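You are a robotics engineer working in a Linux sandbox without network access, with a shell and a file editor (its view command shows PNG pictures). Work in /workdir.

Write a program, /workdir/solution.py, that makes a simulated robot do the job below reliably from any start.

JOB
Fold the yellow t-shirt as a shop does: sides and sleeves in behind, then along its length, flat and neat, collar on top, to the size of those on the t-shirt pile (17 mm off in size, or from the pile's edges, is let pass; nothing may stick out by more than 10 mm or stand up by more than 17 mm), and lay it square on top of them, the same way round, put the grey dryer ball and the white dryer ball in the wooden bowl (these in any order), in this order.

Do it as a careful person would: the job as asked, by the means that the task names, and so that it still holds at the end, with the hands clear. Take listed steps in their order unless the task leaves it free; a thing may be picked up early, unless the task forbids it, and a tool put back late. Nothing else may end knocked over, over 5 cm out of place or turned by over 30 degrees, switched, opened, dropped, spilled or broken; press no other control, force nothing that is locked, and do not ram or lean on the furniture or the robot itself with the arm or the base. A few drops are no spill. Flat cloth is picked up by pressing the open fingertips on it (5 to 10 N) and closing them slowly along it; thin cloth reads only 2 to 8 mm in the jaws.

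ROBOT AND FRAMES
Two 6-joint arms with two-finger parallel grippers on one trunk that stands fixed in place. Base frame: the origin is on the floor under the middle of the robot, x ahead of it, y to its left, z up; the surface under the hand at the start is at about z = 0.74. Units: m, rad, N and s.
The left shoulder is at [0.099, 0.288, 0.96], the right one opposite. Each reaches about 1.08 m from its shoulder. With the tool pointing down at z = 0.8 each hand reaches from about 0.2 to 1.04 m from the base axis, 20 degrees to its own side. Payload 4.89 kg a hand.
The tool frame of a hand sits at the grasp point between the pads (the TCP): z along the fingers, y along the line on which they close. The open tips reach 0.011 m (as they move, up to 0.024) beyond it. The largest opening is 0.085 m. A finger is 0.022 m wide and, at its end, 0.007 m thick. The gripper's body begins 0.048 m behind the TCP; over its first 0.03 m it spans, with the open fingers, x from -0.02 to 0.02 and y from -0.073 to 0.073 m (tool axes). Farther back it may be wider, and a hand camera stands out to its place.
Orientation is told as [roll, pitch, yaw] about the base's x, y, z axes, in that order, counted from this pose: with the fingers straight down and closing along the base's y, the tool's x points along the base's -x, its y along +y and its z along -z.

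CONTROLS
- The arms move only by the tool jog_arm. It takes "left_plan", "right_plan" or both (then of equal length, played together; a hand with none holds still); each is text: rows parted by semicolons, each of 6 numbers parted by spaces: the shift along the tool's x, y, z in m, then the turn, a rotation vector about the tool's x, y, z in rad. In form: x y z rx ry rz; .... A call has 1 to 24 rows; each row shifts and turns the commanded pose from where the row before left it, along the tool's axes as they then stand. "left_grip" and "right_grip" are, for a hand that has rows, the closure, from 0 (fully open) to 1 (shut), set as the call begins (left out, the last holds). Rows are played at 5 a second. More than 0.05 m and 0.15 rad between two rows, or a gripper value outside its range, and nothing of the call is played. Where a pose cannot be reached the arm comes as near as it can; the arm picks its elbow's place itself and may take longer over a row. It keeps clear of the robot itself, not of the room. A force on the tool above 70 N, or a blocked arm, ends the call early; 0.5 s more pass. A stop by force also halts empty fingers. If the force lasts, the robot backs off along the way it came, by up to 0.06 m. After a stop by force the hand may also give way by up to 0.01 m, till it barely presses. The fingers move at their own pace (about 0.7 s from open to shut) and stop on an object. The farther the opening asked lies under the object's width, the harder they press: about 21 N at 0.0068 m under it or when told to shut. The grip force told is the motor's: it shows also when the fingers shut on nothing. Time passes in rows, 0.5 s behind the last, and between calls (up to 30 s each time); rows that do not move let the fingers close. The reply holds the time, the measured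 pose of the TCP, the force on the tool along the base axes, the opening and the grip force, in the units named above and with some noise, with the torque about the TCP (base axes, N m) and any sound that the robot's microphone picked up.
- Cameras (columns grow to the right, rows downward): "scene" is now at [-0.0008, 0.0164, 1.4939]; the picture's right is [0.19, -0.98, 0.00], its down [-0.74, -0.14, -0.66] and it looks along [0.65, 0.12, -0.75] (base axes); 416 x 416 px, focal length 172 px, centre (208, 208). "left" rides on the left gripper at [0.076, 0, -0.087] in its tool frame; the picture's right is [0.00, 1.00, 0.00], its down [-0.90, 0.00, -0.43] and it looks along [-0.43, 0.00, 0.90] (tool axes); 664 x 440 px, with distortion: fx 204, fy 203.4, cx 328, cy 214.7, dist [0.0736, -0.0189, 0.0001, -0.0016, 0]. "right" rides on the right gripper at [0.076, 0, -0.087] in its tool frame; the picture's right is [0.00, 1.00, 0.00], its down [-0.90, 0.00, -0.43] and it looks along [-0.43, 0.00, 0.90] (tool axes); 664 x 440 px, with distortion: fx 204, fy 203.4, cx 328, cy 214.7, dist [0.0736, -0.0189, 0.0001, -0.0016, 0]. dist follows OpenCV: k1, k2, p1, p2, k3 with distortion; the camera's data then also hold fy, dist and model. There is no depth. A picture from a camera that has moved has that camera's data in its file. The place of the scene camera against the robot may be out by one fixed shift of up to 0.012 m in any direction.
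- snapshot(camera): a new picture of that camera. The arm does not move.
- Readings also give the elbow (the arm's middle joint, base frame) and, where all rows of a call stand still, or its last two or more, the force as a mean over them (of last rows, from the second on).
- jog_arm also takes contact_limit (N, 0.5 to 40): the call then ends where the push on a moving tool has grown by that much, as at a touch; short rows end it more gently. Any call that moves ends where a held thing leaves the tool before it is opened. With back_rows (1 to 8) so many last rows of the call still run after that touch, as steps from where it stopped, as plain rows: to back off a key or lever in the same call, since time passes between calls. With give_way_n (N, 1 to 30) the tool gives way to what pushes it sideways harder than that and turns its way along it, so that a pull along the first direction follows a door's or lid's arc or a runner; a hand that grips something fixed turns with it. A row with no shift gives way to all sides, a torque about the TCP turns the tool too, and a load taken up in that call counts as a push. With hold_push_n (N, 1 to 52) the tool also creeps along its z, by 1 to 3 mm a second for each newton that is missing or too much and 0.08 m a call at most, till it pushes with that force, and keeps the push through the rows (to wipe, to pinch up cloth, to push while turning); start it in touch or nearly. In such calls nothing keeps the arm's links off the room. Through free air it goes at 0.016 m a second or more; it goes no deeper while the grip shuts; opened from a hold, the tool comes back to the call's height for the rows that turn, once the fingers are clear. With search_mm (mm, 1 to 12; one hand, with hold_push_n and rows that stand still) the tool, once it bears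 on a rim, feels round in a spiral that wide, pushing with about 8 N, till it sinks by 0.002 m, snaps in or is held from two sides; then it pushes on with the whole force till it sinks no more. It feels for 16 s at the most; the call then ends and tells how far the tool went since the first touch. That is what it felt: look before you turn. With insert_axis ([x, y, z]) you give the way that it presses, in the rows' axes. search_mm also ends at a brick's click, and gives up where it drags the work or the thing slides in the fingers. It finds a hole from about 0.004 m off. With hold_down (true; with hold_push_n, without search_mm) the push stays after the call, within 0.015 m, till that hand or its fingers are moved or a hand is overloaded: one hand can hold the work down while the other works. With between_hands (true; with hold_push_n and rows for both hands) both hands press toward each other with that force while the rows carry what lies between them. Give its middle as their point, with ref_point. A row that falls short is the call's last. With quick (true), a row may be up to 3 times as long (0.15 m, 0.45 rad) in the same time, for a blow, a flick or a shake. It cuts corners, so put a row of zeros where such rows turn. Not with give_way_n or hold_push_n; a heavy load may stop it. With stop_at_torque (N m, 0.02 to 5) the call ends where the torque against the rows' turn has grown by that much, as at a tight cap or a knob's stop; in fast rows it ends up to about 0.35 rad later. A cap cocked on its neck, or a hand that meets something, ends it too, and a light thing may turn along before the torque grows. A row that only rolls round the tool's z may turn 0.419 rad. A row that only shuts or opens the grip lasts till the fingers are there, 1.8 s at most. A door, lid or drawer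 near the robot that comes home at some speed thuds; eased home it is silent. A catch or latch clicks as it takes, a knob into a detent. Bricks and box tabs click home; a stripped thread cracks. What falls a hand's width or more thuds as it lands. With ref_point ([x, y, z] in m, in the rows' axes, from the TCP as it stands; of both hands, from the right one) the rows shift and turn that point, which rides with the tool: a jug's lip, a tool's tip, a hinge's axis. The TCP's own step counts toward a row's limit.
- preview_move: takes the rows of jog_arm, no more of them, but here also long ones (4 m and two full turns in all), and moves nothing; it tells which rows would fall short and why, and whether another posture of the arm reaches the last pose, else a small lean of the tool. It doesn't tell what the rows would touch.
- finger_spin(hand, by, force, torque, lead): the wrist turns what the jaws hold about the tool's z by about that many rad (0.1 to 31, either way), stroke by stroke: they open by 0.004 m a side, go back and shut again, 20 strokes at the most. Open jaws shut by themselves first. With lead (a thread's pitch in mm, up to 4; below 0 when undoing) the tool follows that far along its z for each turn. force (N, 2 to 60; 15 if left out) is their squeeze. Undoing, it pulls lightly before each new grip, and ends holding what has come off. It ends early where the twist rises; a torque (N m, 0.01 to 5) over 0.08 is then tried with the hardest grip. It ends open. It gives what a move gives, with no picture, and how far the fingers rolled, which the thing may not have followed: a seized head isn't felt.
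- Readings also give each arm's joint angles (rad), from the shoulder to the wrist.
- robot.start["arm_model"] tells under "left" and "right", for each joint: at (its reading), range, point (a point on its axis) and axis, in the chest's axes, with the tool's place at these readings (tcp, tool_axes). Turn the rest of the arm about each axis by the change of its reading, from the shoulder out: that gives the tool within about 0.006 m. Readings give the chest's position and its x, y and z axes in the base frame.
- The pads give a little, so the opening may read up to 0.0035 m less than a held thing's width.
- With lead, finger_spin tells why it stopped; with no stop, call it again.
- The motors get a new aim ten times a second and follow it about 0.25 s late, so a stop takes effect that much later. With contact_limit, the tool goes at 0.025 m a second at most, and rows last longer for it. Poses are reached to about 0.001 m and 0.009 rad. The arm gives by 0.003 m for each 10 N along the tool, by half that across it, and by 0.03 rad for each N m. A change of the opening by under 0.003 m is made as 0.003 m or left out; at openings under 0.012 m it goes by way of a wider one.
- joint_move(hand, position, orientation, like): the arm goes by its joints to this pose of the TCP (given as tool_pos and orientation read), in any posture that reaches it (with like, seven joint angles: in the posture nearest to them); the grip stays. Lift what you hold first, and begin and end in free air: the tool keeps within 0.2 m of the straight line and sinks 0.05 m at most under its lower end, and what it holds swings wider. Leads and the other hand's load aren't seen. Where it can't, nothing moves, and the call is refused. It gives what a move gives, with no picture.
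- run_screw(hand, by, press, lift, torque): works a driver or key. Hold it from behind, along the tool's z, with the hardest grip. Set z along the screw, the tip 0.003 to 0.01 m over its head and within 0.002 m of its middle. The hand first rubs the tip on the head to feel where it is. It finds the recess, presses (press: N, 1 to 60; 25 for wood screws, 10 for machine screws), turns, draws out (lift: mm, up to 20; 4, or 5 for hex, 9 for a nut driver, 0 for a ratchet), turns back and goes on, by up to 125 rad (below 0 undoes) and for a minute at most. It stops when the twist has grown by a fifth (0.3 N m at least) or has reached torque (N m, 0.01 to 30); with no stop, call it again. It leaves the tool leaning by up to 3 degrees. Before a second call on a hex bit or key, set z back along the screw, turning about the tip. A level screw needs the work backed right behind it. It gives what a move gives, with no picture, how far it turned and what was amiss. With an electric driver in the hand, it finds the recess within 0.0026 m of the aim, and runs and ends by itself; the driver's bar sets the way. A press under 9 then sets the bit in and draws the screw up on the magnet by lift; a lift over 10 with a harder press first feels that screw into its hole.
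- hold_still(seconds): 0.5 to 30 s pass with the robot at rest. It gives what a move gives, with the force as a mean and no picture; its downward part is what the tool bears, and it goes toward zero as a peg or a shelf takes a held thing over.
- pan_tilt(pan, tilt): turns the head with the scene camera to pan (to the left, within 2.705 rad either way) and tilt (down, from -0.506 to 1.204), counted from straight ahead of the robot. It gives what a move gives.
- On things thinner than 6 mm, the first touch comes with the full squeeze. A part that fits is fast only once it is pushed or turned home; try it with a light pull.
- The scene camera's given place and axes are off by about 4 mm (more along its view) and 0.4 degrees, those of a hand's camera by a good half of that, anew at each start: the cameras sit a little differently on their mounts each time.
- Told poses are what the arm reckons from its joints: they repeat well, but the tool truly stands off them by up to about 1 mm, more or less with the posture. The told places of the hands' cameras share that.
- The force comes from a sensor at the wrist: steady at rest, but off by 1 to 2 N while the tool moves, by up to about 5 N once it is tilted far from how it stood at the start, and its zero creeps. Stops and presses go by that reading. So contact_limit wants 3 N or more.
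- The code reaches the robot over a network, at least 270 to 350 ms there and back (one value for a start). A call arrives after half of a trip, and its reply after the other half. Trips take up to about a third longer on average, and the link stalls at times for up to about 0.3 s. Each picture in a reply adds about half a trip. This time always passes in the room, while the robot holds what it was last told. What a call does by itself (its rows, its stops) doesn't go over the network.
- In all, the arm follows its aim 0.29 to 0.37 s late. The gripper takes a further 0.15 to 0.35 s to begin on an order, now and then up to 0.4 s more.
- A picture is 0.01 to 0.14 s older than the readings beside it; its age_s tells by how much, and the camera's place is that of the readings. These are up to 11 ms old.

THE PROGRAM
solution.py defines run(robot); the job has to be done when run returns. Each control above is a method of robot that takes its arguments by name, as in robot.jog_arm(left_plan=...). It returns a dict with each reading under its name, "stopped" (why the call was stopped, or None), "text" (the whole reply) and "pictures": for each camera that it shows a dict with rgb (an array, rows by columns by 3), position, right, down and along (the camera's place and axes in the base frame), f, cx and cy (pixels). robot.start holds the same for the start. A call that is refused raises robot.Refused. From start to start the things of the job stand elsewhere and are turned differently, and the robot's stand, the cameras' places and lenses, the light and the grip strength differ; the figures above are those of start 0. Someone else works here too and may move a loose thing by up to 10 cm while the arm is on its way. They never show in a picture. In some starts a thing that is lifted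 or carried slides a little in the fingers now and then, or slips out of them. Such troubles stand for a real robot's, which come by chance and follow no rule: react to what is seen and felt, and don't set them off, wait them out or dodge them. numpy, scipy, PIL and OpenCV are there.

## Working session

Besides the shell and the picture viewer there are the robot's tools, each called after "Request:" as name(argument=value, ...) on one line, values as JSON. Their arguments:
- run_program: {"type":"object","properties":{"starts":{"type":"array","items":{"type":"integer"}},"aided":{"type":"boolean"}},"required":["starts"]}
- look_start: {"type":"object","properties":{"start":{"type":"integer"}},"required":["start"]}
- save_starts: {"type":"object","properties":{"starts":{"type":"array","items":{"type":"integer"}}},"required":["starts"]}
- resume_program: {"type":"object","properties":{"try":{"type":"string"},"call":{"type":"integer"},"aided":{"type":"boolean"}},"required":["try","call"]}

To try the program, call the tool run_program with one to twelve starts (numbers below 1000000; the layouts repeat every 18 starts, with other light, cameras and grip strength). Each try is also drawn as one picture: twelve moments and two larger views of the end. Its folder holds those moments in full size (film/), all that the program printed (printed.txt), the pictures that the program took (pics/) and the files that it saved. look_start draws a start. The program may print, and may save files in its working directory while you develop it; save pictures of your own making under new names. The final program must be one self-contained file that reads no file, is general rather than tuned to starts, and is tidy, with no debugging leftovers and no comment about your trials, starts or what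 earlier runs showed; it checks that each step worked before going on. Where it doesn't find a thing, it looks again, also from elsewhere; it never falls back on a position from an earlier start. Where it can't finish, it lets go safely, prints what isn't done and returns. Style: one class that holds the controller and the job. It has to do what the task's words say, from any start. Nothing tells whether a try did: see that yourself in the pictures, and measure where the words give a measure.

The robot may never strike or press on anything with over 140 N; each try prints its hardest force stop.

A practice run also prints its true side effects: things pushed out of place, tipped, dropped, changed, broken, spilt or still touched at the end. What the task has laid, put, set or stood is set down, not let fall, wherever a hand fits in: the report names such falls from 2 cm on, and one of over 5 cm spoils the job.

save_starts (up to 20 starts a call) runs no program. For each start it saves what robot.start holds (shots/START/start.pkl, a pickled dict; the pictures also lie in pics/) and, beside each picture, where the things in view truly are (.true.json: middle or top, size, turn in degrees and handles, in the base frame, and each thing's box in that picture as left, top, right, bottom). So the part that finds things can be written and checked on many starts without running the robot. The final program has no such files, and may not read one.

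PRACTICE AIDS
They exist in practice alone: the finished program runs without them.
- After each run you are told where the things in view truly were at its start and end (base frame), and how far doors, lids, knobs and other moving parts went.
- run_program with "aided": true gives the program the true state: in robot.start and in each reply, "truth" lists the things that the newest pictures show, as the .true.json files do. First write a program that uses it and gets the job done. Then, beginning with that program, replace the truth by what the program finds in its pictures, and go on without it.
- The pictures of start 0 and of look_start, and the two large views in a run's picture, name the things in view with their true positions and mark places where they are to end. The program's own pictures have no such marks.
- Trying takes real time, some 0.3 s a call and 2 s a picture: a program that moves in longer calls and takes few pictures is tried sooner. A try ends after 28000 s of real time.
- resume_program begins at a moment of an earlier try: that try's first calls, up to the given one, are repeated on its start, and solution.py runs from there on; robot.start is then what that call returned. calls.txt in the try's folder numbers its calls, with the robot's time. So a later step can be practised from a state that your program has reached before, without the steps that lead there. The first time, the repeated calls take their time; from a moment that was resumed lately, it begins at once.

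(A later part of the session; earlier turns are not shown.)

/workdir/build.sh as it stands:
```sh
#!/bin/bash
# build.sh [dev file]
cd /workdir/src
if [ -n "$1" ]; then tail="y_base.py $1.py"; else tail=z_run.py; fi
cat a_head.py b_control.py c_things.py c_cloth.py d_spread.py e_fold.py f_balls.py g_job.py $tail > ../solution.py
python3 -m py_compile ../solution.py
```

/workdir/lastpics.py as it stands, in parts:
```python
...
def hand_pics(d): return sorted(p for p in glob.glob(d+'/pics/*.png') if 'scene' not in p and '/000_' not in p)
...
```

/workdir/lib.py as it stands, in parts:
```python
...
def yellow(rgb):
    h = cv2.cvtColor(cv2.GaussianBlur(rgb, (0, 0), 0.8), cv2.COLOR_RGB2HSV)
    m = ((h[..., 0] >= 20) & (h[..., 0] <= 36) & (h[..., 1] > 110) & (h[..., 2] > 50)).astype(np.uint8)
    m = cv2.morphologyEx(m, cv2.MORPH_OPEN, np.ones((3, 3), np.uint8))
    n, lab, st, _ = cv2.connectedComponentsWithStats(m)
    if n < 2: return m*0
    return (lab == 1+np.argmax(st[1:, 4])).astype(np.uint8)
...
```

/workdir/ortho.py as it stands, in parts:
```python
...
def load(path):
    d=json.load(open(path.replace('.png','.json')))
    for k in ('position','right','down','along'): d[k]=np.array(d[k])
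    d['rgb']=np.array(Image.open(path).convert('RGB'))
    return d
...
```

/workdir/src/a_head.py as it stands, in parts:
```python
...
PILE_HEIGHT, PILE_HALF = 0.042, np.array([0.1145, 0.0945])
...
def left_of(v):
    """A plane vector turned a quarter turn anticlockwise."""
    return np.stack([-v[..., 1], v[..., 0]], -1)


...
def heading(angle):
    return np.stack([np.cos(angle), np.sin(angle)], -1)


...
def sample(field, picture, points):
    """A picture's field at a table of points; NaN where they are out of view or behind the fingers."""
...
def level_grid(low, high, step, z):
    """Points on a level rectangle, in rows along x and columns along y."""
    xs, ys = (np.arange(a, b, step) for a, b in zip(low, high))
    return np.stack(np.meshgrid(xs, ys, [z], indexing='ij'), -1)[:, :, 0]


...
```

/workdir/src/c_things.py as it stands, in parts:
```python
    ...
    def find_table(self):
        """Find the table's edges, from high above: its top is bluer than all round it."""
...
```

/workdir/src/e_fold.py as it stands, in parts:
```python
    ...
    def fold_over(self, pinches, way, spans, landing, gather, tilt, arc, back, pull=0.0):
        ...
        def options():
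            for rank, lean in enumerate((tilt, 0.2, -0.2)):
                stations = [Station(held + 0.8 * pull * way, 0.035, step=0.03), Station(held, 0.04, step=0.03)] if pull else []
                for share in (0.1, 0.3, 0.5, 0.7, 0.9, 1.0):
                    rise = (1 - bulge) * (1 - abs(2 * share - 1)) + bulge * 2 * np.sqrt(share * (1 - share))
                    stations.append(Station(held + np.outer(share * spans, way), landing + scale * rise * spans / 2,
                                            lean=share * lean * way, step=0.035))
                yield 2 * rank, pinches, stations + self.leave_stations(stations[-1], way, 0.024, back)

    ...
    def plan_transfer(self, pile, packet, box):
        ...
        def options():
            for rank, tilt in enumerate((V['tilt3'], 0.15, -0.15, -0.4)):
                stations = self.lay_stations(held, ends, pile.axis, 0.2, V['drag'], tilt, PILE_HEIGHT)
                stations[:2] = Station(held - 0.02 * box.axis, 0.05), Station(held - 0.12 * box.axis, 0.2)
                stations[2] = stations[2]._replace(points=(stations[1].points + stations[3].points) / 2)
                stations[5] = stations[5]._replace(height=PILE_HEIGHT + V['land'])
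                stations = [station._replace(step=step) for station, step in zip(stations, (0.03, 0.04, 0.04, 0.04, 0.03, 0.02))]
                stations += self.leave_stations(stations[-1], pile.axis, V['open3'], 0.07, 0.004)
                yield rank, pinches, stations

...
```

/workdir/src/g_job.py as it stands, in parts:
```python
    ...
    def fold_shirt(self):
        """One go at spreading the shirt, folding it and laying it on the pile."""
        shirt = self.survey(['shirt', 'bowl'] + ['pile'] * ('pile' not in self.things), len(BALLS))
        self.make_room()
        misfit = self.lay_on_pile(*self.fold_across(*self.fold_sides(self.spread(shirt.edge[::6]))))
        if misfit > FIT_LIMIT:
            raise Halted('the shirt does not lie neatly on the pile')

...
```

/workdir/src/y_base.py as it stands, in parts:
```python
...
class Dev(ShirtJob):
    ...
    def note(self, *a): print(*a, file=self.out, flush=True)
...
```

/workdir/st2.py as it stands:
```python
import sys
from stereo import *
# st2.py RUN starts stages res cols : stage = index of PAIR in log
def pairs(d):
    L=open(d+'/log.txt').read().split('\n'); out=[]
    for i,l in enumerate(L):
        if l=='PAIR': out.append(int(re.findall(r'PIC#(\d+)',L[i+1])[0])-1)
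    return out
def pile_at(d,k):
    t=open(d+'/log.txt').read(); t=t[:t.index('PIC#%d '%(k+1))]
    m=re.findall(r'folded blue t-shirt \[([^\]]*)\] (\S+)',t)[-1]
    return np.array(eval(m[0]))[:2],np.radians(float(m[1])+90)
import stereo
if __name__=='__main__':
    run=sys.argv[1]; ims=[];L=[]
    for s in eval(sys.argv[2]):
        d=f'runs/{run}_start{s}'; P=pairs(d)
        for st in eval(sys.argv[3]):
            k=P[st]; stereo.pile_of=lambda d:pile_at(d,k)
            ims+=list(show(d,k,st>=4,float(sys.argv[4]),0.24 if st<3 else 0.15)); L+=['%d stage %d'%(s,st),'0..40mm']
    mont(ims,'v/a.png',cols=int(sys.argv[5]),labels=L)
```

View /workdir/v/b.png

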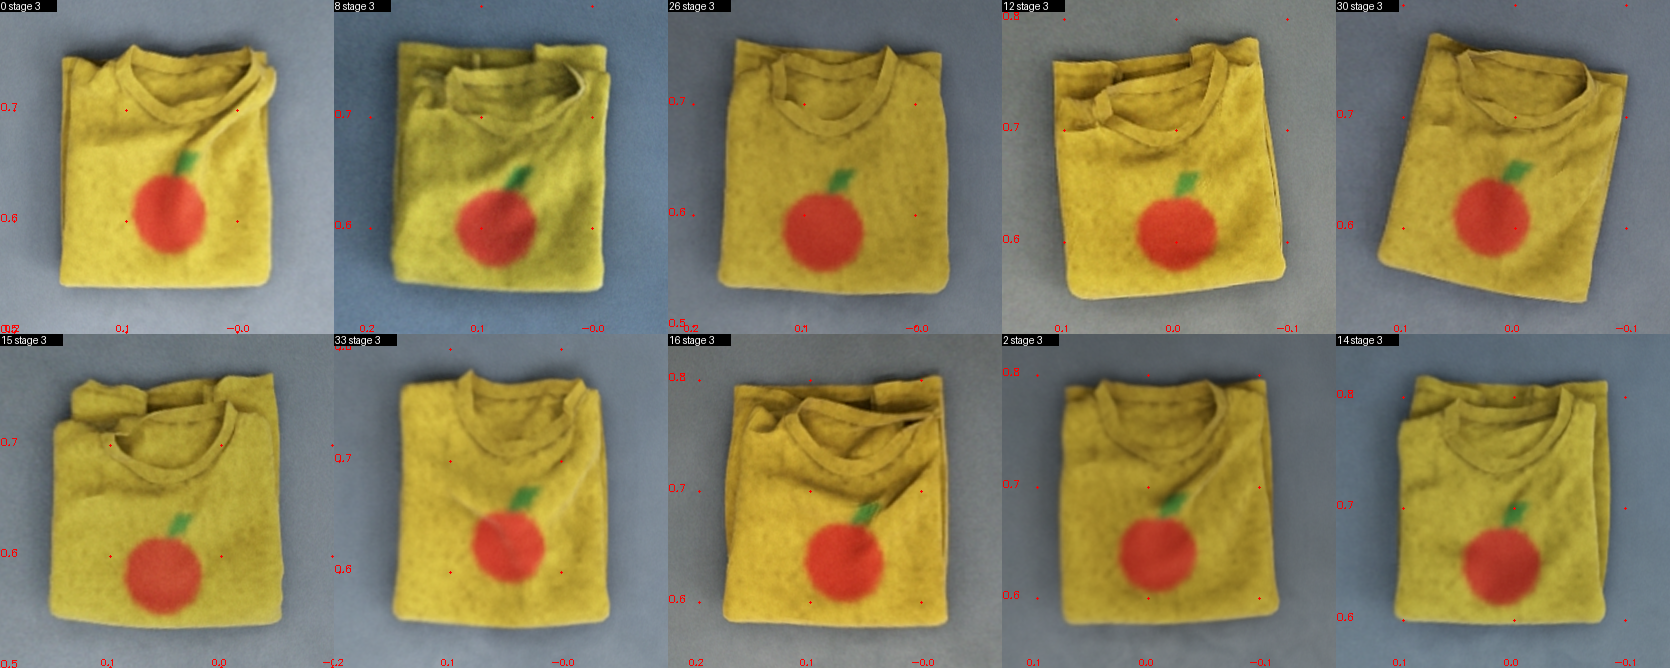

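View /workdir/v/a.png

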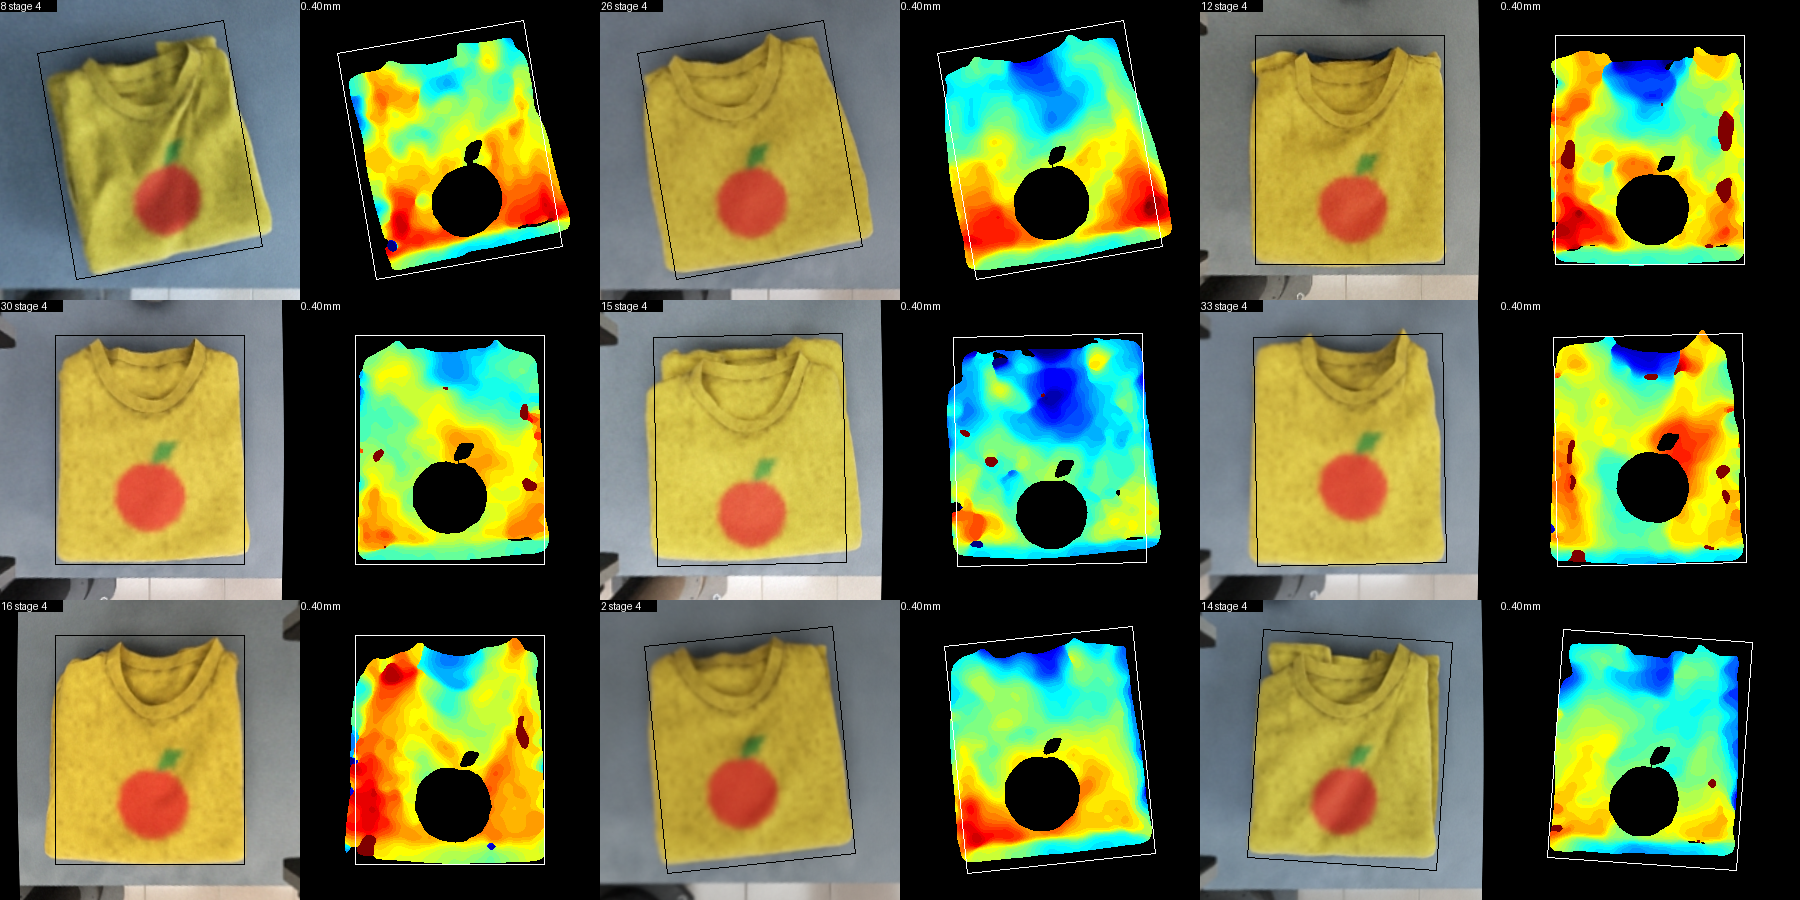

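```bash
cd /workdir; ls runs/022_start2/film; python3 -c "
from PIL import Image
import glob
for f in sorted(glob.glob('runs/022_start2/film/*'))[-3:]+['runs/022_start2/film.png']: print(f,Image.open(f).size)
"; grep -n -B3 -A6 "fold \[" runs/022_start11/log.txt | tail -14 | cut -c1-220;  grep -n -A12 "^fold \[" runs/022_start18/log.txt | tail -14 | cut -c1-220; grep -E "^(fit|hem|drag|ends|sleeves)" runs/022_start0/log.txt | cut -c1-110
```

```text
00_0s.png
01_21s.png
02_35s.png
03_57s.png
04_78s.png
05_101s.png
06_117s.png
07_140s.png
08_170s.png
09_202s.png
10_227s.png
11_256s.png
runs/022_start2/film/09_202s.png (640, 400)
runs/022_start2/film/10_227s.png (640, 400)
runs/022_start2/film/11_256s.png (640, 400)
runs/022_start2/film.png (1280, 1000)
114-       grey dryer ball [0.879, -0.4, 0.765]
115-       white dryer ball [0.771, -0.487, 0.765]
116-       wooden bowl [0.744, 0.371, 0.763]
117:fold [0.097 0.234] 0.3022138091780281
118-[1175] t 127.2 n9 o0.024  |l [0.862, 0.159, 0.76, -0.026, 0.0, 0.0] F-0.4 w0.0244 |r [0.558, 0.235, 0.76, 3.116, 0.0, 0.0] F0.6 w0.0244
119-[1220] t 129.2 n4 o0.024  |l [0.862, 0.159, 0.74, -0.026, 0.0, 0.0] F4.3 w0.0244 |r [0.558, 0.235, 0.74, 3.116, 0.0, 0.0] F8.7 w0.0248
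120-[1257] t 131.0 n4 o0.000  |l [0.862, 0.159, 0.739, -0.026, 0.0, 0.0] F5.2 w0.0 |r [0.558, 0.235, 0.74, 3.116, 0.0, 0.0] F10.3 w0.002
121-[1283] t 132.6 n3 o0.000  |l [0.862, 0.159, 0.77, -0.026, 0.0, 0.0] F-0.8 w0.0 |r [0.558, 0.235, 0.77, 3.116, 0.0, 0.0] F0.4 w0.002
122-[1301] t 134.1 n3 o0.040  |l [0.862, 0.159, 0.77, -0.026, 0.0, 0.0] F-0.2 w0.04 |r [0.558, 0.235, 0.77, 3.116, 0.0, 0.0] F0.3 w0.04
123-[1315] t 136.1 n5 o0.040  |l [0.862, 0.159, 0.88, -0.026, -0.06, 0.104] F-0.7 w0.04 |r [0.558, 0.235, 0.88, 3.116, 0.104, -0.06] F0.5 w0.0396
109-       shirt top 0.776 own [[0.747, 0.088, 0.751], [0.767, -0.087, 0.757], [0.431, -0.163, 0.751], [0.442, 0.068, 0.761]] neck [0.352, 0.076, 0.742] corners [[0.773, -0.085, 0.749], [0.779, 0.134, 0.749], [0.364, 0.1
110-       grey dryer ball [0.778, -0.34, 0.765]
111-       white dryer ball [0.672, -0.347, 0.765]
112-       wooden bowl [0.662, 0.4, 0.763]
--
121:fold [0.113 0.248] 0.015707963267948967
122-[1162] t 129.6 n10 o0.024  |l [0.756, -0.083, 0.76, -0.029, 0.0, 0.0] F-0.6 w0.0244 |r [0.432, -0.14, 0.76, 3.112, 0.0, 0.0] F0.1 w0.0241
123-[1217] t 131.4 n4 o0.024  |l [0.756, -0.083, 0.74, -0.029, 0.0, 0.0] F4.5 w0.0249 |r [0.432, -0.14, 0.74, 3.112, 0.0, 0.0] F3.5 w0.0241
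124-[1295] t 134.0 n4 o0.000  |l [0.756, -0.083, 0.739, -0.029, 0.0, 0.0] F6.3 w0.0043 |r [0.432, -0.14, 0.739, 3.112, 0.0, 0.0] F8.4 w0.0017
125-[1342] t 135.5 n12 o0.000 stopped in row 4 (right hand): the held thing left the tool; the commanded pose is now the |l [0.756, -0.06, 0.777, -0.029, 0.006, 0.07] F-0.6 w0.0041 |r [0.432, -0.092, 0.821, 3.112, 0.004,
126-[1404] t 137.3 n4 o0.000  |l [0.756, -0.06, 0.77, -0.029, 0.006, 0.07] F-0.4 w0.0041 |r [0.432, -0.092, 0.77, 3.112, 0.004, 0.066] F0.5 w0.0003
127-[1467] t 139.6 n3 o0.040  |l [0.756, -0.06, 0.77, -0.029, 0.006, 0.07] F-0.3 w0.04 |r [0.432, -0.092, 0.77, 3.112, 0.004, 0.066] F0.4 w0.0403
128-[1470] t 141.6 n5 o0.040  |l [0.756, -0.06, 0.88, -0.029, 0.006, 0.07] F-0.7 w0.04 |r [0.432, -0.092, 0.88, 3.112, 0.004, 0.066] F-0.2 w0.0403
129-HALT the shirt could not be folded
fit 0.32 hem 0.00 neck 0.00 sleeves [0.98 0.  ] area 0.036 print 0 along 44
drag 3.1423823615887585
fit 0.51 hem 0.00 neck 1.00 sleeves [0.71 0.54] area 0.057 print 1 along 12
ends 0.026999852525401345
fit 0.54 hem 0.91 neck 0.00 sleeves [0.   0.24] area 0.061 print 0 along 38
drag 0.006207661757136611
fit 0.42 hem 0.00 neck 0.60 sleeves [0.54 0.54] area 0.048 print 0 along -156
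ends 0.025648366192184968
fit 0.53 hem 0.79 neck 0.00 sleeves [0.   0.16] area 0.071 print 0 along 49
drag 0.010708191500833469
fit 0.38 hem 0.00 neck 0.14 sleeves [0.65 0.82] area 0.058 print 0 along -175
ends 0.02827648642597863
fit 0.75 hem 0.00 neck 0.82 sleeves [0.55 1.  ] area 0.093 print 0 along 136
sleeves 0.014402317877715919
fit 0.93 hem 1.00 neck 0.00 sleeves [0.75 0.38] area 0.113 print 0 along -1
hem -3.5329900735599375
fit 1.41 hem 1.00 neck 1.00 sleeves [0.81 1.  ] area 0.147 print 0 along 180
```

View /workdir/runs/022_start2/film.png

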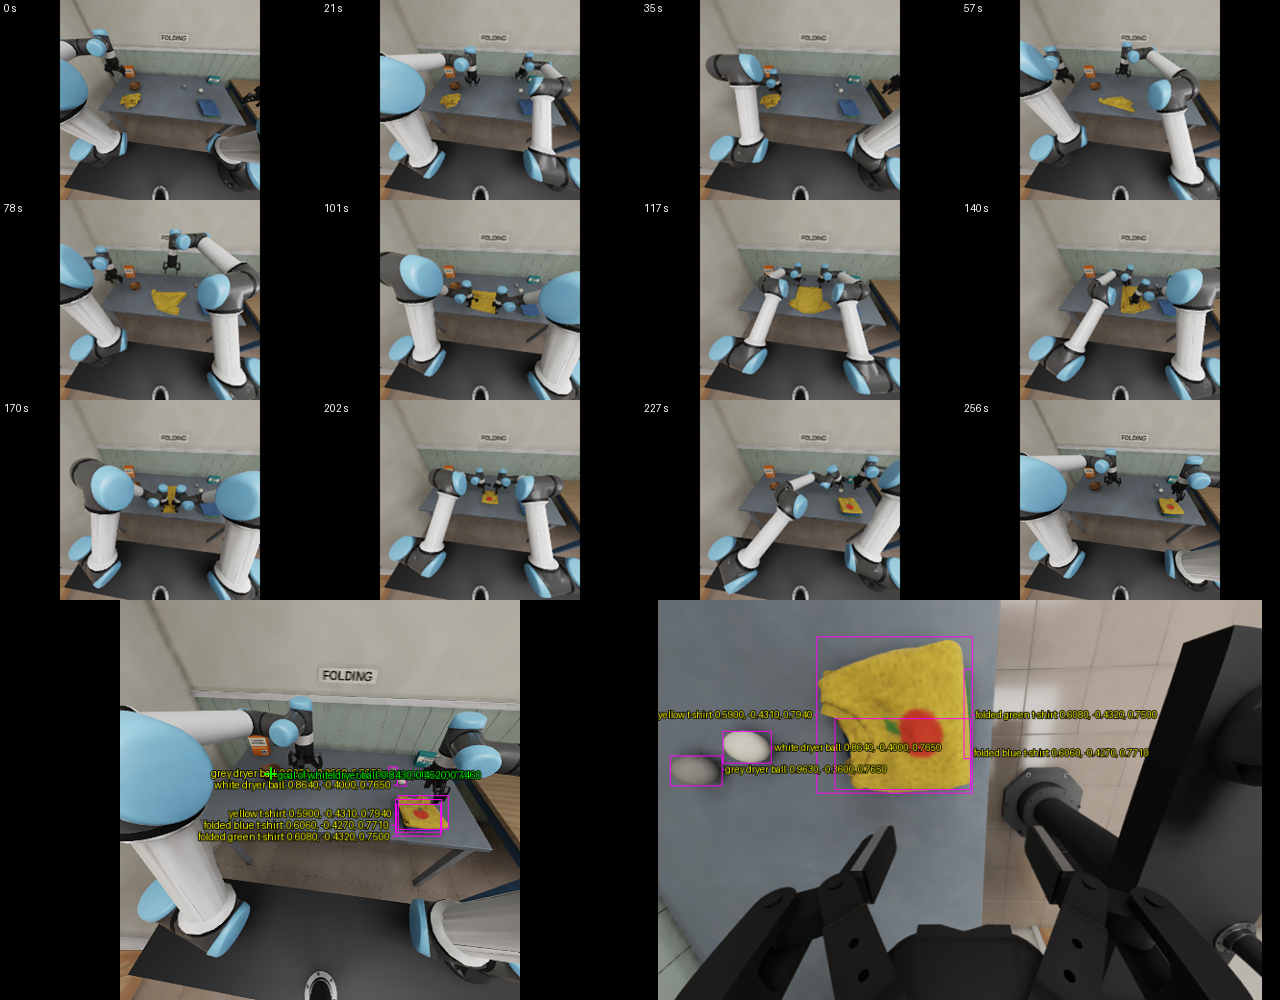

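```bash
cd /workdir; mkdir -p old/v022; cp src/*.py old/v022/; export OMP_NUM_THREADS=1 OPENBLAS_NUM_THREADS=1
cat > src/y_exp.py <<'E'

class Exp(Dev):
    cap = 270
    def job(self, start):
        self.V = dict(width=0.171, over=0.0, hem=(0.028, 0.004, 0.015, 0.012, 0.4), gather=0.03, tilt=0.0, sleeve=0.325,
                    pinch2=(0.045, 0.003, 0.04), over2=0.003, tilt2=0.0, arc2=(0.75, 0.9), side_lean=0.1,
                    pinch3=(0.055, 0.004, 0.08), tilt3=-0.3, open3=0.04, drag=0.025, land=0.012)
        self.find_table()
        try: self.fold_shirt()
        except Halted as e: self.note('HALT', e)
E
sed -i "s/enumerate((V\['tilt3'\], 0.15, -0.15, -0.4))/enumerate((V['tilt3'], -0.5))/; s/enumerate((tilt, 0.2, -0.2))/enumerate((tilt, -0.25))/" src/e_fold.py
./build.sh y_exp; python3 mock.py "range(18)" | sed 's/balls.*\]//'; grep -H HALT v/mock{0..17}.txt; cat src/x_layouts.py; cat dbg4.py
```

```text
0 [0.33 0.01] [0.33 0.06] t 172 cpu 4 pics 16 l0.01/0.1s lr0.03/0.1s rl0.03/0.7s rl-3.54/0.3s lr0.15/0.1s lr0.02/0.2s rl0.05/0.1s lr0.02/0.1s  
1 [0.28 0.  ] [0.28 0.  ] t 190 cpu 4 pics 17 l0.01/0.1s lr0.03/0.1s rl0.03/0.7s rl-3.57/0.3s rl0.06/0.2s lr0.06/0.1s rl0.05/0.1s lr0.60/0.2s  
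2 [0.47 0.  ] [0.47 0.  ] t 175 cpu 4 pics 16 l0.13/0.1s lr0.03/0.1s rl0.03/0.3s rl-1.61/0.3s lr0.28/0.1s rl0.45/0.2s rl0.05/0.1s lr0.37/0.2s  
3 [ 0.28 -0.06] [ 0.28 -0.01] t 173 cpu 4 pics 16 l0.01/0.1s lr0.02/0.2s rl0.02/0.6s rl-3.57/0.3s rl0.05/0.2s lr0.07/0.1s rl0.05/0.1s lr0.33/0.2s  
4 [0.43 0.  ] [0.43 0.  ] t 156 cpu 4 pics 15 l0.06/0.1s lr0.03/0.1s rl0.03/0.3s rl-2.58/0.2s lr0.12/0.1s rl0.19/0.2s rl0.05/0.1s lr0.49/0.2s  
5 [0.53 0.17] [0.51 0.23] t 101 cpu 3 pics 10 l0.02/0.1s lr0.54/0.2s rl0.54/0.1s rl1.09/0.8s FAIL/0.0s  
6 [ 0.28 -0.05] [0.28 0.01] t 189 cpu 5 pics 17 l0.01/0.1s lr0.02/0.2s rl0.02/0.7s rl-3.57/0.3s rl0.07/0.2s lr0.05/0.1s rl0.05/0.1s lr0.60/0.2s  
7 [ 0.28 -0.16] [ 0.28 -0.08] t 193 cpu 5 pics 18 l0.23/0.2s lr0.03/0.1s rl0.02/0.5s rl-3.57/0.2s rl0.02/0.1s lr0.18/0.1s rl0.02/0.1s FAIL/0.3s lr0.03/0.2s lr0.05/0.1s  
8 [0.37 0.  ] [0.33 0.07] t 172 cpu 4 pics 16 l0.01/0.1s lr0.02/0.2s rl0.02/0.6s rl-3.54/0.3s lr0.16/0.1s lr0.02/0.2s rl0.05/0.1s lr0.02/0.1s  
9 [ 0.48 -0.05] [0.48 0.  ] t 172 cpu 4 pics 15 l0.16/0.1s lr0.05/0.2s rl0.05/0.3s rl-1.63/0.3s lr0.16/0.1s rl0.48/0.3s rl0.05/0.1s lr0.89/0.2s  
10 [0.43 0.  ] [0.43 0.  ] t 157 cpu 4 pics 15 l0.07/0.1s lr0.03/0.1s rl0.03/0.3s rl-2.58/0.2s lr0.12/0.1s rl0.19/0.2s rl0.05/0.1s lr0.49/0.2s  
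11 [0.43 0.  ] [0.43 0.  ] t 173 cpu 4 pics 16 l0.06/0.1s lr0.03/0.1s rl0.03/0.3s rl-2.58/0.2s lr0.12/0.1s rl0.19/0.2s rl0.05/0.1s lr0.11/0.2s  
12 [0.32 0.  ] [0.32 0.  ] t 172 cpu 4 pics 16 l0.01/0.1s lr0.03/0.2s rl0.02/0.7s rl-3.57/0.3s rl0.06/0.2s lr0.06/0.1s rl0.05/0.1s lr0.02/0.1s  
13 [ 0.48 -0.17] [ 0.48 -0.08] t 199 cpu 5 pics 18 r0.44/0.2s lr0.15/0.2s rl0.19/0.4s rl-1.55/0.3s lr0.31/0.1s rl0.87/0.1s rl0.05/0.1s FAIL/0.2s lr0.05/0.1s lr0.05/0.1s  
14 [0.47 0.  ] [0.47 0.  ] t 173 cpu 4 pics 16 l0.13/0.2s lr0.03/0.1s rl0.03/0.3s rl-1.61/0.3s lr0.27/0.1s rl0.45/0.2s rl0.05/0.1s lr0.89/0.2s  
15 [0.33 0.  ] [0.32 0.06] t 172 cpu 4 pics 16 l0.01/0.1s lr0.03/0.2s rl0.02/0.7s rl-3.55/0.3s lr0.15/0.1s lr0.02/0.2s rl0.05/0.1s lr0.02/0.2s  
16 [0.39 0.  ] [0.38 0.06] t 173 cpu 4 pics 16 l0.02/0.1s lr0.03/0.1s rl0.03/0.3s rl-3.36/0.3s lr0.15/0.1s lr0.04/0.1s rl0.05/0.1s lr0.02/0.1s  
17 [0.57 0.  ] [0.57 0.04] t 100 cpu 3 pics 11 l0.40/0.1s lr1.03/0.2s rl0.98/0.3s rl2.33/0.9s lr0.73/0.1s FAIL/0.0s  
v/mock5.txt:HALT the shirt could not be folded
v/mock17.txt:HALT the shirt could not be folded

LAYOUTS = {(494, 420): (0, 0.3, 0.03, (0.662, 0.4), (0.473, -0.317, 0.0), [(0.778, -0.198), (0.672, -0.347)]), (354, 384): (1, 0.19, 0.03, (0.628, 0.461), (0.367, -0.388, 6), [(0.479, -0.232), (0.608, -0.27)]), (611, 424): (2, 0.44, -0.02, (0.843, 0.452), (0.606, -0.427, 6.0), [(0.925, -0.195), (0.864, -0.4)]), (321, 374): (3, 0.19, -0.07, (0.542, 0.274), (0.379, -0.399, 2.0), [(0.693, -0.32), (0.641, -0.406)]), (574, 255): (4, 0.4, -0.08, (0.796, 0.45), (0.574, -0.441, -4.0), [(0.782, -0.323), (0.837, -0.48)]), (651, 487): (5, 0.48, 0.08, (0.896, 0.532), (0.65, -0.3, 0), [(0.928, -0.128), (0.901, -0.276)]), (354, 476): (6, 0.19, 0.03, (0.592, 0.304), (0.358, -0.367, 4.0), [(0.597,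 -0.302), (0.677, -0.347)]), (409, 11): (7, 0.24, -0.42, (0.577, 0.045), (0.419, -0.775, 12.0), [(0.721, -0.731), (0.624, -0.74)]), (475, 352): (8, 0.3, 0.02, (0.662, 0.345), (0.464, -0.299, 10.0), [(0.763, -0.246), (0.696, -0.382)]), (639, 383): (9, 0.45, -0.07, (0.843, 0.313), (0.62, -0.427, -9.0), [(0.948, -0.212), (0.889, -0.429)]), (592, 344): (10, 0.4, -0.07, (0.784, 0.364), (0.563, -0.463, -2.0), [(0.855, -0.326), (0.767, -0.392)]), (578, 351): (11, 0.4, -0.03, (0.744, 0.371), (0.576, -0.378, 0.0), [(0.875, -0.294), (0.771, -0.487)]), (477, 449): (12, 0.29, 0.03, (0.694, 0.431), (0.456, -0.371, 0.0), [(0.694, -0.265), (0.758, -0.379)]), (610, -50): (13, 0.45, -0.42, (0.851, 0.019), (0.62, -0.8, 0), [(0.812, -0.723), (0.809, -0.824)]), (616, 309): (14, 0.44, -0.01, (0.839, 0.501), (0.623, -0.435, -4.0), [(0.788, -0.236), (0.906, -0.439)]), (473, 453): (15, 0.29, 0.03, (0.678, 0.358), (0.457, -0.317, 1.0), [(0.725, -0.271), (0.676, -0.406)]), (545, 489): (16, 0.35, 0.06, (0.742, 0.362), (0.516, -0.314, 0.0), [(0.84, -0.097), (0.728, -0.309)]), (735, 302): (17, 0.54, 0.0, (0.96, 0.426), (0.723, -0.332, -3.0), [(0.923, -0.341), (0.916, -0.441)])}
import sys
src=open('mock.py').read().split("if __name__")[0]; exec(src)
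class M(M):
    def fold_over(s,pinches,way,spans,*a):
        print('pinches',[p.point.round(3) for p in pinches],spans.round(3))
        for h in HANDS:
            for p in pinches:
                out=[]
                for flip in (0,np.pi):
                    outward=angle_of(p.point-s.arms[h].base[:2]); yaw=outward+wrapped(angle_of(p.across)-np.pi/2+flip-outward)
                    poses=np.array([np.r_[p.point,s.table,yaw,l*left_of(p.across)*np.sign(left_of(p.across)[0])] for l in np.arange(-7,8,2)*0.1])
                    print(h,p.point.round(2),round(yaw,2),s.posture(h,poses,0.04)[0].round(3))
        super().fold_over(pinches,way,spans,*a)
print(one(int(sys.argv[1])))
```

```bash
cd /workdir; export OMP_NUM_THREADS=1 OPENBLAS_NUM_THREADS=1; python3 dbg4.py 5 | cut -c1-150; python3 dbg4.py 17 | cut -c1-150 | tail -10
```

```text
pinches [array([0.94 , 0.377]), array([0.635, 0.417])] [0.096 0.169]
left [0.94 0.38] -0.01 [ 0.008  0.012  0.012  0.012  0.005 -0.052 -0.109 -0.164]
left [0.94 0.38] -3.15 [-4.317 -4.3   -4.289 -4.284 -4.284 -4.288 -4.296 -4.306]
left [0.64 0.42] -0.01 [0.008 0.012 0.012 0.012 0.012 0.012 0.012 0.012]
left [0.64 0.42] 3.13 [-0.002 -0.001 -0.002 -0.004 -0.006 -0.009 -0.012 -0.015]
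right [0.94 0.38] -0.01 [-0.172 -0.192 -0.221 -0.256 -0.296 -0.338 -0.382 -0.425]
right [0.94 0.38] 3.13 [-0.172 -0.192 -0.221 -0.256 -0.296 -0.338 -0.382 -0.425]
right [0.64 0.42] -0.01 [-0.028 -0.041 -0.062 -0.088 -0.119 -0.152 -0.187 -0.223]
right [0.64 0.42] 3.13 [-0.028 -0.041 -0.062 -0.088 -0.119 -0.152 -0.187 -0.223]
5 [0.53 0.17] [0.51 0.23] t 101 cpu 3 pics 10 l0.02/0.1s lr0.54/0.2s rl0.54/0.1s rl1.09/0.8s FAIL/0.0s balls [0.823 0.808] 
pinches [array([ 0.997, -0.105]), array([ 0.69, -0.19])] [0.084 0.263]
left [ 1.  -0.1] -3.15 [-0.036 -0.06  -0.096 -0.138 -0.186 -0.237 -0.288 -0.338]
left [ 1.  -0.1] -0.01 [-0.036 -0.06  -0.096 -0.138 -0.186 -0.237 -0.288 -0.338]
left [ 0.69 -0.19] -3.15 [ 0.001  0.006  0.006  0.007  0.008 -0.027 -0.072 -0.116]
left [ 0.69 -0.19] -0.01 [ 0.001  0.006  0.006  0.007  0.008 -0.027 -0.072 -0.116]
right [ 1.  -0.1] 3.13 [-0.01  -0.009 -0.008 -0.051 -0.102 -0.156 -0.211 -0.263]
right [ 1.  -0.1] -0.01 [ 0.008  0.012 -0.004 -0.051 -0.102 -0.156 -0.211 -0.263]
right [ 0.69 -0.19] 3.13 [-0.013 -0.012 -0.012 -0.013 -0.014 -0.015 -0.017 -0.019]
right [ 0.69 -0.19] -0.01 [0.001 0.006 0.006 0.007 0.008 0.008 0.008 0.001]
17 [0.57 0.  ] [0.57 0.04] t 100 cpu 3 pics 11 l0.40/0.1s lr1.03/0.2s rl0.98/0.2s rl2.33/0.8s lr0.73/0.1s FAIL/0.0s balls [0.768 0.868] 
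```

```bash
cd /workdir; export OMP_NUM_THREADS=1 OPENBLAS_NUM_THREADS=1; cat > hdev.py <<'E'
from st2 import *
import time
def grain(p):
    g=np.log(p['rgb'].astype(np.float32).mean(2)+5); return cv2.GaussianBlur(g,(0,0),0.7)-cv2.GaussianBlur(g,(0,0),2.5)
def top(pics,mid,ang,sig,k,inset,res=0.0015):
    u=heading(ang); half=PILE_HALF-inset
    g=level_grid(-half,half,res,0)[...,:2]@np.array([u,left_of(u)])+mid
    G=[grain(p) for p in pics]; Z=np.arange(0.0,0.06,0.001); C=[]; B=lambda x:cv2.GaussianBlur(x,(0,0),sig/res)
    for z in Z:
        P=np.dstack([g,np.full(g.shape[:2],0.782+z)]); a,b=(np.nan_to_num(sample(f,p,P)) for f,p in zip(G,pics))
        C.append(B(a*b)/np.sqrt(B(a*a)*B(b*b)+1e-12))
    C=np.array(C); H=C.argmax(0).astype(np.uint8); H[C.max(0)<0.35]=0
    H=cv2.medianBlur(H,k); return H.max(),np.median(H[H>0]),(H==0).mean()
rows=[]
for run,starts in (('021',[0,18,12,26,15,11,16,8,30]),('022',[8,26,12,30,15,33,16,2,14])):
    for s in starts:
        d=f'runs/{run}_start{s}'; P=pairs(d); Hs=hand_pics(d); L=open(d+'/log.txt').read()
        for k in P[4:]:
            t=float(re.findall(r'shirt top (\S+)',L[L.index('PIC#%d '%(k+1)):])[0])*1000-782
            pics=[load(Hs[k]),load(Hs[k+1])]; mid,ang=pile_at(d,k); t0=time.time()
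            r=[top(pics,mid,ang,*a) for a in ((0.005,9,0.012),(0.007,9,0.012),(0.007,13,0.008),(0.01,9,0.012))]
            rows.append([t]+[x[0] for x in r]); print(run,s,round(t),[int(x[0]) for x in r],'median',r[1][1],'void %.2f'%r[1][2],'%.2fs'%((time.time()-t0)/4))
R=np.array(rows,float); ok=R[:,0]<45; print((R[ok,1:]-R[ok,:1]).mean(0),(R[ok,1:]-R[ok,:1]).std(0))
E
python3 hdev.py
```

```text
021 0 32 [59, 59, 57, 59] median 21.0 void 0.01 0.08s
021 18 38 [59, 59, 56, 54] median 25.0 void 0.04 0.08s
021 12 44 [55, 52, 56, 47] median 27.0 void 0.06 0.08s
021 26 57 [53, 52, 56, 51] median 35.0 void 0.05 0.08s
021 15 46 [57, 57, 47, 49] median 26.0 void 0.06 0.08s
021 11 40 [48, 40, 40, 39] median 30.0 void 0.00 0.08s
021 16 48 [52, 50, 49, 49] median 34.0 void 0.03 0.08s
021 8 50 [58, 58, 47, 49] median 31.0 void 0.08 0.08s
021 30 45 [42, 42, 41, 41] median 26.0 void 0.01 0.08s
022 8 37 [37, 35, 35, 33] median 25.0 void 0.00 0.09s
022 8 37 [54, 59, 51, 58] median 23.0 void 0.00 0.08s
022 8 37 [44, 44, 35, 35] median 24.0 void 0.01 0.08s
022 26 40 [35, 35, 35, 34] median 23.0 void 0.00 0.08s
022 26 40 [54, 37, 37, 36] median 24.0 void 0.00 0.08s
022 26 38 [38, 37, 36, 36] median 22.0 void 0.00 0.08s
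022 12 39 [59, 59, 59, 53] median 24.0 void 0.02 0.09s
022 12 39 [54, 54, 59, 53] median 23.0 void 0.04 0.08s
022 12 38 [38, 38, 57, 38] median 23.0 void 0.01 0.08s
022 30 33 [58, 58, 47, 58] median 23.0 void 0.00 0.08s
022 30 56 [59, 59, 49, 53] median 21.0 void 0.01 0.08s
022 30 58 [54, 53, 53, 52] median 21.0 void 0.01 0.09s
022 15 35 [57, 58, 32, 31] median 17.0 void 0.02 0.08s
022 15 35 [58, 58, 42, 29] median 18.0 void 0.02 0.08s
022 15 38 [33, 33, 32, 32] median 17.0 void 0.01 0.09s
022 33 36 [59, 59, 58, 59] median 24.0 void 0.00 0.08s
022 33 36 [55, 55, 59, 51] median 23.0 void 0.00 0.09s
022 33 51 [44, 43, 44, 42] median 25.0 void 0.00 0.08s
022 16 36 [59, 59, 42, 52] median 27.0 void 0.00 0.08s
022 16 39 [57, 37, 37, 36] median 28.0 void 0.01 0.08s
022 16 48 [50, 49, 49, 44] median 27.0 void 0.01 0.08s
022 2 39 [36, 33, 35, 32] median 21.0 void 0.00 0.08s
022 2 39 [36, 35, 36, 33] median 22.0 void 0.00 0.08s
022 2 41 [39, 38, 38, 36] median 22.0 void 0.05 0.08s
022 14 35 [30, 29, 27, 28] median 19.0 void 0.00 0.08s
022 14 35 [31, 30, 52, 29] median 20.0 void 0.00 0.08s
[10.23076923  8.23076923  6.69230769  4.03846154] [11.24314387 12.28290774 10.85133537 11.44713861]
```

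```bash
cd /workdir; export OMP_NUM_THREADS=1 OPENBLAS_NUM_THREADS=1; python3 - <<'E'
t=open('hdev.py').read()
t=t.replace("""return cv2.GaussianBlur(g,(0,0),0.7)-cv2.GaussianBlur(g,(0,0),2.5)""","""g=cv2.GaussianBlur(g,(0,0),0.7)-cv2.GaussianBlur(g,(0,0),1.8); return g/np.sqrt(cv2.GaussianBlur(g*g,(0,0),2)+1e-6)*cv2.erode(np.uint8(yellow(p['rgb'])>0),np.ones((7,7),np.uint8))""")
t=t.replace("C.append(B(a*b)/np.sqrt(B(a*a)*B(b*b)+1e-12))","C.append(B(a*b))").replace("<0.35","<0.2")
t=t.replace("((0.005,9,0.012),(0.007,9,0.012),(0.007,13,0.008),(0.01,9,0.012))","((0.005,7,0.006),(0.007,7,0.006),(0.005,11,0.004),(0.009,7,0.006))")
open('hdev.py','w').write(t)
E
python3 hdev.py
```

```text
021 0 32 [32, 32, 32, 32] median 22.0 void 0.28 0.08s
021 18 38 [35, 34, 33, 32] median 27.0 void 0.33 0.08s
021 12 44 [42, 41, 43, 41] median 27.0 void 0.33 0.08s
021 26 57 [58, 56, 54, 50] median 38.0 void 0.39 0.08s
021 15 46 [41, 37, 37, 36] median 26.0 void 0.36 0.08s
021 11 40 [42, 41, 41, 40] median 30.0 void 0.33 0.08s
021 16 48 [50, 50, 50, 49] median 31.0 void 0.36 0.08s
021 8 50 [48, 47, 46, 46] median 29.0 void 0.44 0.08s
021 30 45 [42, 40, 39, 39] median 24.0 void 0.26 0.08s
022 8 37 [50, 37, 38, 36] median 25.0 void 0.34 0.08s
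022 8 37 [49, 35, 36, 35] median 23.0 void 0.33 0.08s
022 8 37 [40, 39, 38, 36] median 23.0 void 0.33 0.08s
022 26 40 [45, 35, 42, 35] median 22.0 void 0.26 0.08s
022 26 40 [40, 39, 40, 39] median 23.0 void 0.27 0.08s
022 26 38 [38, 37, 37, 37] median 22.0 void 0.24 0.08s
022 12 39 [53, 38, 36, 38] median 23.0 void 0.29 0.08s
022 12 39 [38, 37, 37, 37] median 22.0 void 0.30 0.08s
022 12 38 [38, 38, 37, 38] median 22.0 void 0.31 0.08s
022 30 33 [31, 31, 31, 30] median 23.0 void 0.25 0.08s
022 30 56 [52, 52, 53, 52] median 22.0 void 0.36 0.08s
022 30 58 [54, 54, 53, 51] median 22.0 void 0.37 0.08s
022 15 35 [51, 33, 32, 33] median 17.0 void 0.26 0.08s
022 15 35 [48, 33, 32, 33] median 17.0 void 0.25 0.08s
022 15 38 [51, 34, 35, 32] median 18.0 void 0.33 0.08s
022 33 36 [35, 35, 35, 34] median 24.0 void 0.22 0.08s
022 33 36 [37, 35, 35, 34] median 23.0 void 0.21 0.08s
022 33 51 [45, 44, 45, 44] median 23.0 void 0.27 0.08s
022 16 36 [39, 37, 37, 37] median 27.0 void 0.31 0.08s
022 16 39 [38, 38, 37, 38] median 28.0 void 0.32 0.08s
022 16 48 [49, 49, 48, 49] median 28.0 void 0.32 0.08s
022 2 39 [38, 37, 37, 37] median 21.0 void 0.25 0.07s
022 2 39 [38, 37, 37, 37] median 22.0 void 0.25 0.08s
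022 2 41 [39, 38, 39, 38] median 23.0 void 0.28 0.08s
022 14 35 [30, 29, 29, 28] median 19.0 void 0.26 0.08s
022 14 35 [33, 31, 32, 31] median 20.0 void 0.26 0.08s
[ 2.84615385 -1.73076923 -1.46153846 -2.23076923] [6.18740848 1.85135485 1.84455059 1.94753675]
```

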